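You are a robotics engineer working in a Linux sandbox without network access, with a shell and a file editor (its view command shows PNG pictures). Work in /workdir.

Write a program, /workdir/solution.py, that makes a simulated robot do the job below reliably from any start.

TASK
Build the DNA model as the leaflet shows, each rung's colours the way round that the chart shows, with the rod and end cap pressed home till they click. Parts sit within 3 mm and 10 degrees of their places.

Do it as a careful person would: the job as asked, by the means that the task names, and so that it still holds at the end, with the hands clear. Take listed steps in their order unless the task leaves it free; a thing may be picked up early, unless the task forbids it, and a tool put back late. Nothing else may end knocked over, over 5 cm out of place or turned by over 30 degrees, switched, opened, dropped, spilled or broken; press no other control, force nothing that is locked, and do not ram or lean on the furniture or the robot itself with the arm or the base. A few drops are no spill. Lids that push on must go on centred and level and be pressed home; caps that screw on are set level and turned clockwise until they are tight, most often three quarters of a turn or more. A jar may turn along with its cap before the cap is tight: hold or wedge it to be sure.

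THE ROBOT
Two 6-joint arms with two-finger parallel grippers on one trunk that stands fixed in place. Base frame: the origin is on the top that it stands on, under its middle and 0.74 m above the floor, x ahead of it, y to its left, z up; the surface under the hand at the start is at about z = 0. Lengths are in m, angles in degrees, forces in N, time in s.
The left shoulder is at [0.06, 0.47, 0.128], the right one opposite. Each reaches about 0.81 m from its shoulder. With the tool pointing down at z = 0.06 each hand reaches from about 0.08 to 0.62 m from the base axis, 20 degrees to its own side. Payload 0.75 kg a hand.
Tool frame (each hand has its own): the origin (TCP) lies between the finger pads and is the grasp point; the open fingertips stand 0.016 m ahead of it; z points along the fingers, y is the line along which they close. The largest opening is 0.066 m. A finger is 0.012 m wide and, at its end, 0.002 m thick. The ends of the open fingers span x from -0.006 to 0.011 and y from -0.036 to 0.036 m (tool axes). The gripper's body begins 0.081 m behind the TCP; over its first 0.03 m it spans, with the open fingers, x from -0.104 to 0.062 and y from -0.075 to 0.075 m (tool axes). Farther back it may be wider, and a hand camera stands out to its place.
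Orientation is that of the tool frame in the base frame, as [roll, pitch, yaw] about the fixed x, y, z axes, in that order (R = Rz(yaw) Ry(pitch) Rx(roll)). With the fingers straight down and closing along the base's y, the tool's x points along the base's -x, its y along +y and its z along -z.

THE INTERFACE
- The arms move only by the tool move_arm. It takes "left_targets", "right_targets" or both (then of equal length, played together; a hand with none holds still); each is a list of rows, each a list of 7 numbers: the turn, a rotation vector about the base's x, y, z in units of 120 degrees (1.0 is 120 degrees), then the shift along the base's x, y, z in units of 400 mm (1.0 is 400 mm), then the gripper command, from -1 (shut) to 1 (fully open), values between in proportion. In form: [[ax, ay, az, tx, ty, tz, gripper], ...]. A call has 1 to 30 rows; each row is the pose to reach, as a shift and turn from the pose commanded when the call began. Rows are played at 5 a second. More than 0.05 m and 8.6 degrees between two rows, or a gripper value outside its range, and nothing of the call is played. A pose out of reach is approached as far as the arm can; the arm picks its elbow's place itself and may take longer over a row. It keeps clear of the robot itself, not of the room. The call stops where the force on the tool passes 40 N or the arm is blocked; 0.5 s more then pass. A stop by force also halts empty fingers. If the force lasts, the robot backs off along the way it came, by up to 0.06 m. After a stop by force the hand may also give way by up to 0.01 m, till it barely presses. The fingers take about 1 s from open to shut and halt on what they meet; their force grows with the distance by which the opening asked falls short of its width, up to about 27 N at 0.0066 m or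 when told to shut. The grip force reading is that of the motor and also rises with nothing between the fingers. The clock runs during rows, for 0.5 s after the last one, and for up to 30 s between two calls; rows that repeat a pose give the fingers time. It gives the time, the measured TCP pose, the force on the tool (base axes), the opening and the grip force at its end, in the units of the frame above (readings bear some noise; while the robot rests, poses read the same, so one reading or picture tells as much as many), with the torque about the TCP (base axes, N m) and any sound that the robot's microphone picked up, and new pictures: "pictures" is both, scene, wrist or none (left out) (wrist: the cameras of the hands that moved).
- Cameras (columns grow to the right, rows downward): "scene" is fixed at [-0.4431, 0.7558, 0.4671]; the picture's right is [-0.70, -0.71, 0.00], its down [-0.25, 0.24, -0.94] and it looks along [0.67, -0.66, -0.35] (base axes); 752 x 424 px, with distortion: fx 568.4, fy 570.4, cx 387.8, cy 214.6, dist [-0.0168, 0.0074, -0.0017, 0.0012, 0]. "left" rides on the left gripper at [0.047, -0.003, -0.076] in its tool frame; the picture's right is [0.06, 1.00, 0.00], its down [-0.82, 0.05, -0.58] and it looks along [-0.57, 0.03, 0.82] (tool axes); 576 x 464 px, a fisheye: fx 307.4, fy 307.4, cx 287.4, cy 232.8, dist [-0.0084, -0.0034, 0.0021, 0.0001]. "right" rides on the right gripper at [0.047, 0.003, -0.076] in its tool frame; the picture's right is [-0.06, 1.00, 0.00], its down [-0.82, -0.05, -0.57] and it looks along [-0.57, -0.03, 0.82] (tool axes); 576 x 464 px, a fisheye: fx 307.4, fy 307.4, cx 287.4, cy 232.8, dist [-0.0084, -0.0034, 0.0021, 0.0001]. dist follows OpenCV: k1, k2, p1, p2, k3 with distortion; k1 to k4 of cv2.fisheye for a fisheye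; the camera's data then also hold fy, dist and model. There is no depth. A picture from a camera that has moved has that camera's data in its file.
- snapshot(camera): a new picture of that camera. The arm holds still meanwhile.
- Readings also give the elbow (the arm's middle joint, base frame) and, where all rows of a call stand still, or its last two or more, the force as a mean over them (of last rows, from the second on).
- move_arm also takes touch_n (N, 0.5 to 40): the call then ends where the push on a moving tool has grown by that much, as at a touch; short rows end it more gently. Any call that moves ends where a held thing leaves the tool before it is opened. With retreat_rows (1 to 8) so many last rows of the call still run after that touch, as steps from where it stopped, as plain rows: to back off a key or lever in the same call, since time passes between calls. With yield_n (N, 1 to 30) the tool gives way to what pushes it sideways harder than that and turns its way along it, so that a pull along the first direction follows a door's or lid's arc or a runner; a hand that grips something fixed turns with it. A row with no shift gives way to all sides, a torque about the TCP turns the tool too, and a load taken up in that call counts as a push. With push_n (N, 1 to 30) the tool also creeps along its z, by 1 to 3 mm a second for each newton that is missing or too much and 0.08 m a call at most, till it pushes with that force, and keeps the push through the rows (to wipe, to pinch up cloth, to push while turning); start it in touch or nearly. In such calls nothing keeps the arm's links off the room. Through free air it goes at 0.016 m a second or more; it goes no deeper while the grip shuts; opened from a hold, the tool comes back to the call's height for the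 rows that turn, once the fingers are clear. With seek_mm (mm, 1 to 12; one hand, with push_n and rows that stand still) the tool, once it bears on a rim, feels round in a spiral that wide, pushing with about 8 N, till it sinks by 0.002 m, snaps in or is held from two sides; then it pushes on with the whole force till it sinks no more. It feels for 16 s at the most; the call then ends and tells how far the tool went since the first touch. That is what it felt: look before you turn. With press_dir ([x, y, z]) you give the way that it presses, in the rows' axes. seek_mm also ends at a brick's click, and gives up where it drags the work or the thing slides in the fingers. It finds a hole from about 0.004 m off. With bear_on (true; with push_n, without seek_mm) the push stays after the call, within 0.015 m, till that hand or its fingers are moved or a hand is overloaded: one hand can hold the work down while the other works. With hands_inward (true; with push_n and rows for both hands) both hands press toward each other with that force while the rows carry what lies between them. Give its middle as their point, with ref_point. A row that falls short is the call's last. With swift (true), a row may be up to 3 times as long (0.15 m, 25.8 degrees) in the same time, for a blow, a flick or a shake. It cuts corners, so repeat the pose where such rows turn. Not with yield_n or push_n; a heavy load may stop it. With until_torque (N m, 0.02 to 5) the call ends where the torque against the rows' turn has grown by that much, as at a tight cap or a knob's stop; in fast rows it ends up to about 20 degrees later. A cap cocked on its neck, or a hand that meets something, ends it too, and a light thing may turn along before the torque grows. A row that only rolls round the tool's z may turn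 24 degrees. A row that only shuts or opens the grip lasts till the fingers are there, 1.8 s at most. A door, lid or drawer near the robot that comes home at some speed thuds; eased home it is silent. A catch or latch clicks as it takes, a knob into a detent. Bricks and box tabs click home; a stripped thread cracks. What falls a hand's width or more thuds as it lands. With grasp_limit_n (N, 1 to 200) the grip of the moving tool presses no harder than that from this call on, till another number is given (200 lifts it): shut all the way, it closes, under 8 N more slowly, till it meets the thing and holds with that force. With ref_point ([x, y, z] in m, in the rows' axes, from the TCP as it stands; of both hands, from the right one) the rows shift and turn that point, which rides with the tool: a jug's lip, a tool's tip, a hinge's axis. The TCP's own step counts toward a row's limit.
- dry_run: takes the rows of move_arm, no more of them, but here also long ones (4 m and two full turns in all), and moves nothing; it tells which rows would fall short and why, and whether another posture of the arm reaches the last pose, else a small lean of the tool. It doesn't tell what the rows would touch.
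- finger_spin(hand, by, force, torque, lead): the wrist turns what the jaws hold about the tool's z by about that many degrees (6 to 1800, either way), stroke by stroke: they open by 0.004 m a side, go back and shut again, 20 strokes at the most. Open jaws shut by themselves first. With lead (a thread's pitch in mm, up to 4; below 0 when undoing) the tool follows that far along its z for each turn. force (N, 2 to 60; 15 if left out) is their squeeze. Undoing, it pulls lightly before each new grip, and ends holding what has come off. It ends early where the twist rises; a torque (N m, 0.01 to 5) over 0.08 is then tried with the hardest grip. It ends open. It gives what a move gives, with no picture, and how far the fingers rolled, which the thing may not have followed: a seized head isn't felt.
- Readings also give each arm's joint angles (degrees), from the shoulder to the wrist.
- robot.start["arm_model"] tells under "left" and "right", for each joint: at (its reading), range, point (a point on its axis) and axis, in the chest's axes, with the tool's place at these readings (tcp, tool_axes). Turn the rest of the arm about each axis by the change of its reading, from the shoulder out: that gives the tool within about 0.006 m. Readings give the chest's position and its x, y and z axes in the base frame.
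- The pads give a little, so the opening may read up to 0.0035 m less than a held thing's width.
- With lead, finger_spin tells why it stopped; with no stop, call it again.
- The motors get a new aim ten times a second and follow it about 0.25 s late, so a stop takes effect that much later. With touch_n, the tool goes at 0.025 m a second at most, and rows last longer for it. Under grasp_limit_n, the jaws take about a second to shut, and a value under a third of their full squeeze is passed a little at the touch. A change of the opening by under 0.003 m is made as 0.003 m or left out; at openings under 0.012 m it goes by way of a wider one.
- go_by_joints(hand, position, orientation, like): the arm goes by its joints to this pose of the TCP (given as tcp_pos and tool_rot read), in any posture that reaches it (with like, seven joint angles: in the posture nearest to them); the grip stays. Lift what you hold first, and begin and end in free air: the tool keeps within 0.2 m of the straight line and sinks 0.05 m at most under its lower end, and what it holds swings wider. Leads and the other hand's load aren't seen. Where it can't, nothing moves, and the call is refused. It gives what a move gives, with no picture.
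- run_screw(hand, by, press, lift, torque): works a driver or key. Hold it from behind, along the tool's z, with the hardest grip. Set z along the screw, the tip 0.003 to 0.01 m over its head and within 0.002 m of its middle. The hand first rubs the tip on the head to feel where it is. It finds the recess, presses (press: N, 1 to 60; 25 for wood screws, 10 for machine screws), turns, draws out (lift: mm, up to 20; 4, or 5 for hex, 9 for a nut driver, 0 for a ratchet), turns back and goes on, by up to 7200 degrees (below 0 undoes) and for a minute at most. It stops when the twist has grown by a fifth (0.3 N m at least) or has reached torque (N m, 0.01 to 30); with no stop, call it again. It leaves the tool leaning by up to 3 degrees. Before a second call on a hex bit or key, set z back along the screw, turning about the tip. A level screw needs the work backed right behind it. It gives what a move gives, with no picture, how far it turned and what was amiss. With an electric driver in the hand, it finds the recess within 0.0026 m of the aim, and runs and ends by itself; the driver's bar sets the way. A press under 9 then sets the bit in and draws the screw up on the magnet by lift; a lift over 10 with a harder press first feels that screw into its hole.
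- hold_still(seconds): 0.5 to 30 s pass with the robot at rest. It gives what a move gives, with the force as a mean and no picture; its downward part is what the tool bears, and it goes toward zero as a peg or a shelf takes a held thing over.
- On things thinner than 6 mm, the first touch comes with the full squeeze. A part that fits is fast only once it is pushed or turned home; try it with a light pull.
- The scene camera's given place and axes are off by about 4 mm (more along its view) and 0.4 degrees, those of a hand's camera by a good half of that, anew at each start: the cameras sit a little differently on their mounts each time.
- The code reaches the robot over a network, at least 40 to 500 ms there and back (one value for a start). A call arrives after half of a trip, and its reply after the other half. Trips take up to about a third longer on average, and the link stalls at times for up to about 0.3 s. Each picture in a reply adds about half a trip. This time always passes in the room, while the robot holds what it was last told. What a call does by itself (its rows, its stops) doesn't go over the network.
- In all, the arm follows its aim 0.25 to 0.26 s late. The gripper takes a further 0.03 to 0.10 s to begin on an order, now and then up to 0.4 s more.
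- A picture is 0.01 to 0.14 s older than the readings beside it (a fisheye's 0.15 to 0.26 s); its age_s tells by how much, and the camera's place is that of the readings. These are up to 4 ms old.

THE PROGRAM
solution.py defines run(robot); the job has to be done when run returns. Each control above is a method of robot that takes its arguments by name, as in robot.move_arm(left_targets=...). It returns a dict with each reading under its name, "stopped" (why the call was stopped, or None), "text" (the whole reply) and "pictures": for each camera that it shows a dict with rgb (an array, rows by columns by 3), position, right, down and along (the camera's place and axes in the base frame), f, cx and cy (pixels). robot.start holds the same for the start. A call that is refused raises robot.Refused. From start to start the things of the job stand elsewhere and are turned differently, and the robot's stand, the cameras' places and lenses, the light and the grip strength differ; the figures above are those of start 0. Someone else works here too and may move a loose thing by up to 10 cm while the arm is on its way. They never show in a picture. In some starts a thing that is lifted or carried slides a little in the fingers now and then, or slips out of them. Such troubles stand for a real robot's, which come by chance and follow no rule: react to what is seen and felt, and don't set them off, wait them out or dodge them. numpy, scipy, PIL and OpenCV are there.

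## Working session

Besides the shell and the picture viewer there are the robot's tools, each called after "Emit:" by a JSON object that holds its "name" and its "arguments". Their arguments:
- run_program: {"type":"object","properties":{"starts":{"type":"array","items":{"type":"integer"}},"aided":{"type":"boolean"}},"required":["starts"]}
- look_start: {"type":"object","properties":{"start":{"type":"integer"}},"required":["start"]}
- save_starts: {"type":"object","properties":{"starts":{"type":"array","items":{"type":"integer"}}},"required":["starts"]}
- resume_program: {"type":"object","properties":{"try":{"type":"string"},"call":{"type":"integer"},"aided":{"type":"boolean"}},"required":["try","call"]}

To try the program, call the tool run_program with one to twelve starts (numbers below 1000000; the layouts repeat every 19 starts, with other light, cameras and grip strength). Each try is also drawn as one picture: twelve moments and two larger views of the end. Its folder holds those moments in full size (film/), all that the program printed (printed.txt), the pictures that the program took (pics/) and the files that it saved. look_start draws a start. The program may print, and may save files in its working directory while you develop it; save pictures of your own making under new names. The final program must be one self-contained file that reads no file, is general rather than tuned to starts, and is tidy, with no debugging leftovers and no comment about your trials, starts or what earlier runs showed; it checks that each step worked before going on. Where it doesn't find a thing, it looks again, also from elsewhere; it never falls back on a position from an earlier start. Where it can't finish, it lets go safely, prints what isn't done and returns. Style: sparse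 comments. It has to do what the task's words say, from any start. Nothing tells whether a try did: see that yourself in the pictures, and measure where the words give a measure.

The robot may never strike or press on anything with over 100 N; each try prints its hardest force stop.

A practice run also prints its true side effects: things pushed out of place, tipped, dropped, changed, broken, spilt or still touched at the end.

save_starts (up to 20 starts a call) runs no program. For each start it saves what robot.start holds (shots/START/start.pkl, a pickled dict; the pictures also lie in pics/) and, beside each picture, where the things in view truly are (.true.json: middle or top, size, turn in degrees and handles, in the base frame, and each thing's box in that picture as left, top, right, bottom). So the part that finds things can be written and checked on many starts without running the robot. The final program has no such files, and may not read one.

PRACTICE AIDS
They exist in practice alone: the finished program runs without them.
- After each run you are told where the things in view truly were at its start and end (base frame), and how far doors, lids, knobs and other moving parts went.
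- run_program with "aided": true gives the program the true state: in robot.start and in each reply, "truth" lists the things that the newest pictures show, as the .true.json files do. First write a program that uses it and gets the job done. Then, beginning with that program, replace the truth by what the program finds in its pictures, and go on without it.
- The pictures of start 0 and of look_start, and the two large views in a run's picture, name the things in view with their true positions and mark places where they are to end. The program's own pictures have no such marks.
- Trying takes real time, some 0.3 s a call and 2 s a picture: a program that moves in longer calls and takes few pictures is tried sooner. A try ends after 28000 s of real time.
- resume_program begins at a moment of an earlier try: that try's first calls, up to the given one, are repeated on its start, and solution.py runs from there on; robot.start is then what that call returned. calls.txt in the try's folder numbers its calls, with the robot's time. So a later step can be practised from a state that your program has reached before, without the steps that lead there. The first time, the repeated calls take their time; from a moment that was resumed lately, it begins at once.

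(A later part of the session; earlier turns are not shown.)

View /workdir/dev/recov_324.png

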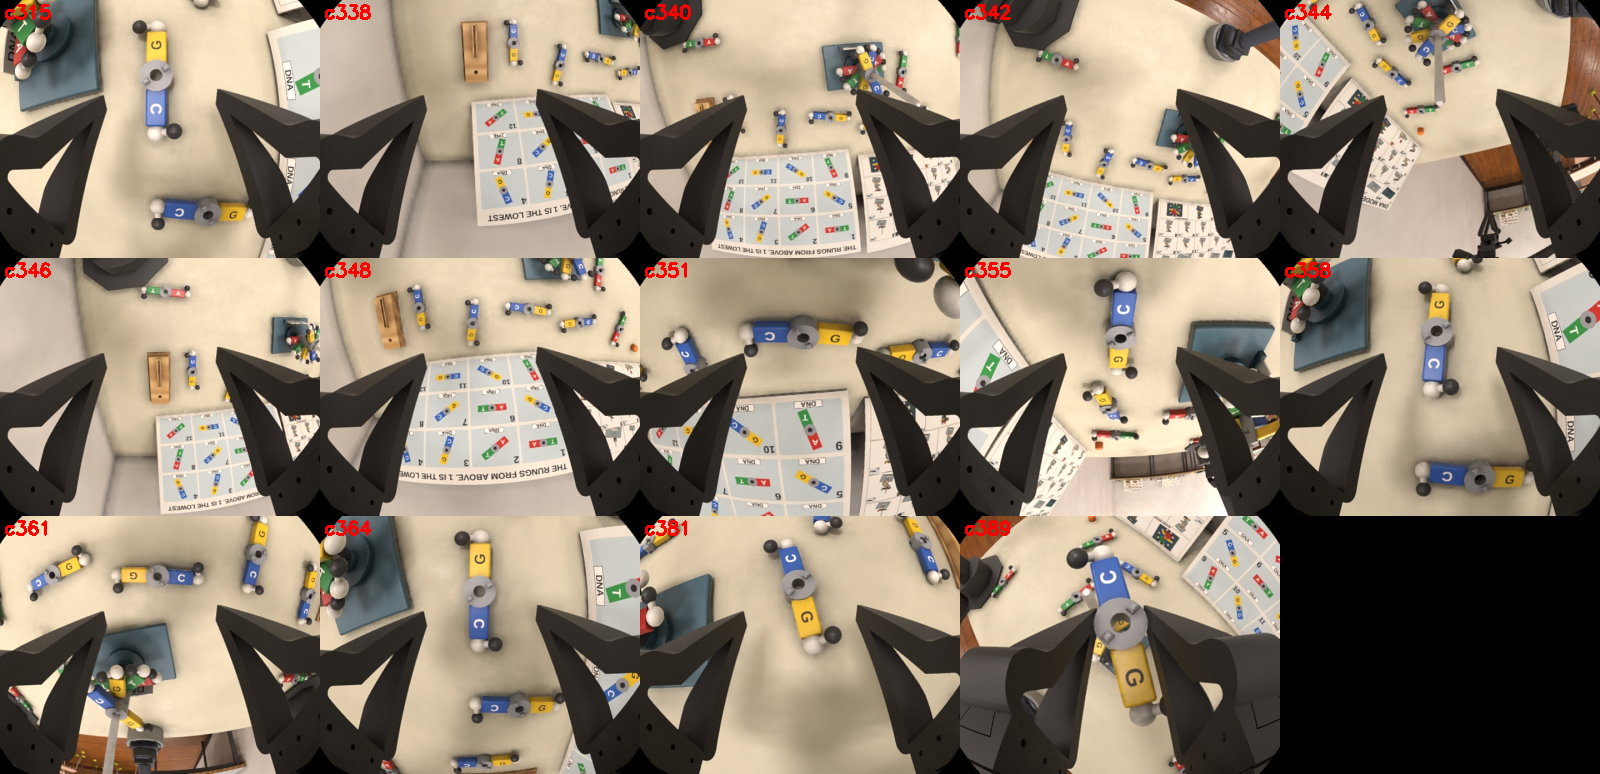

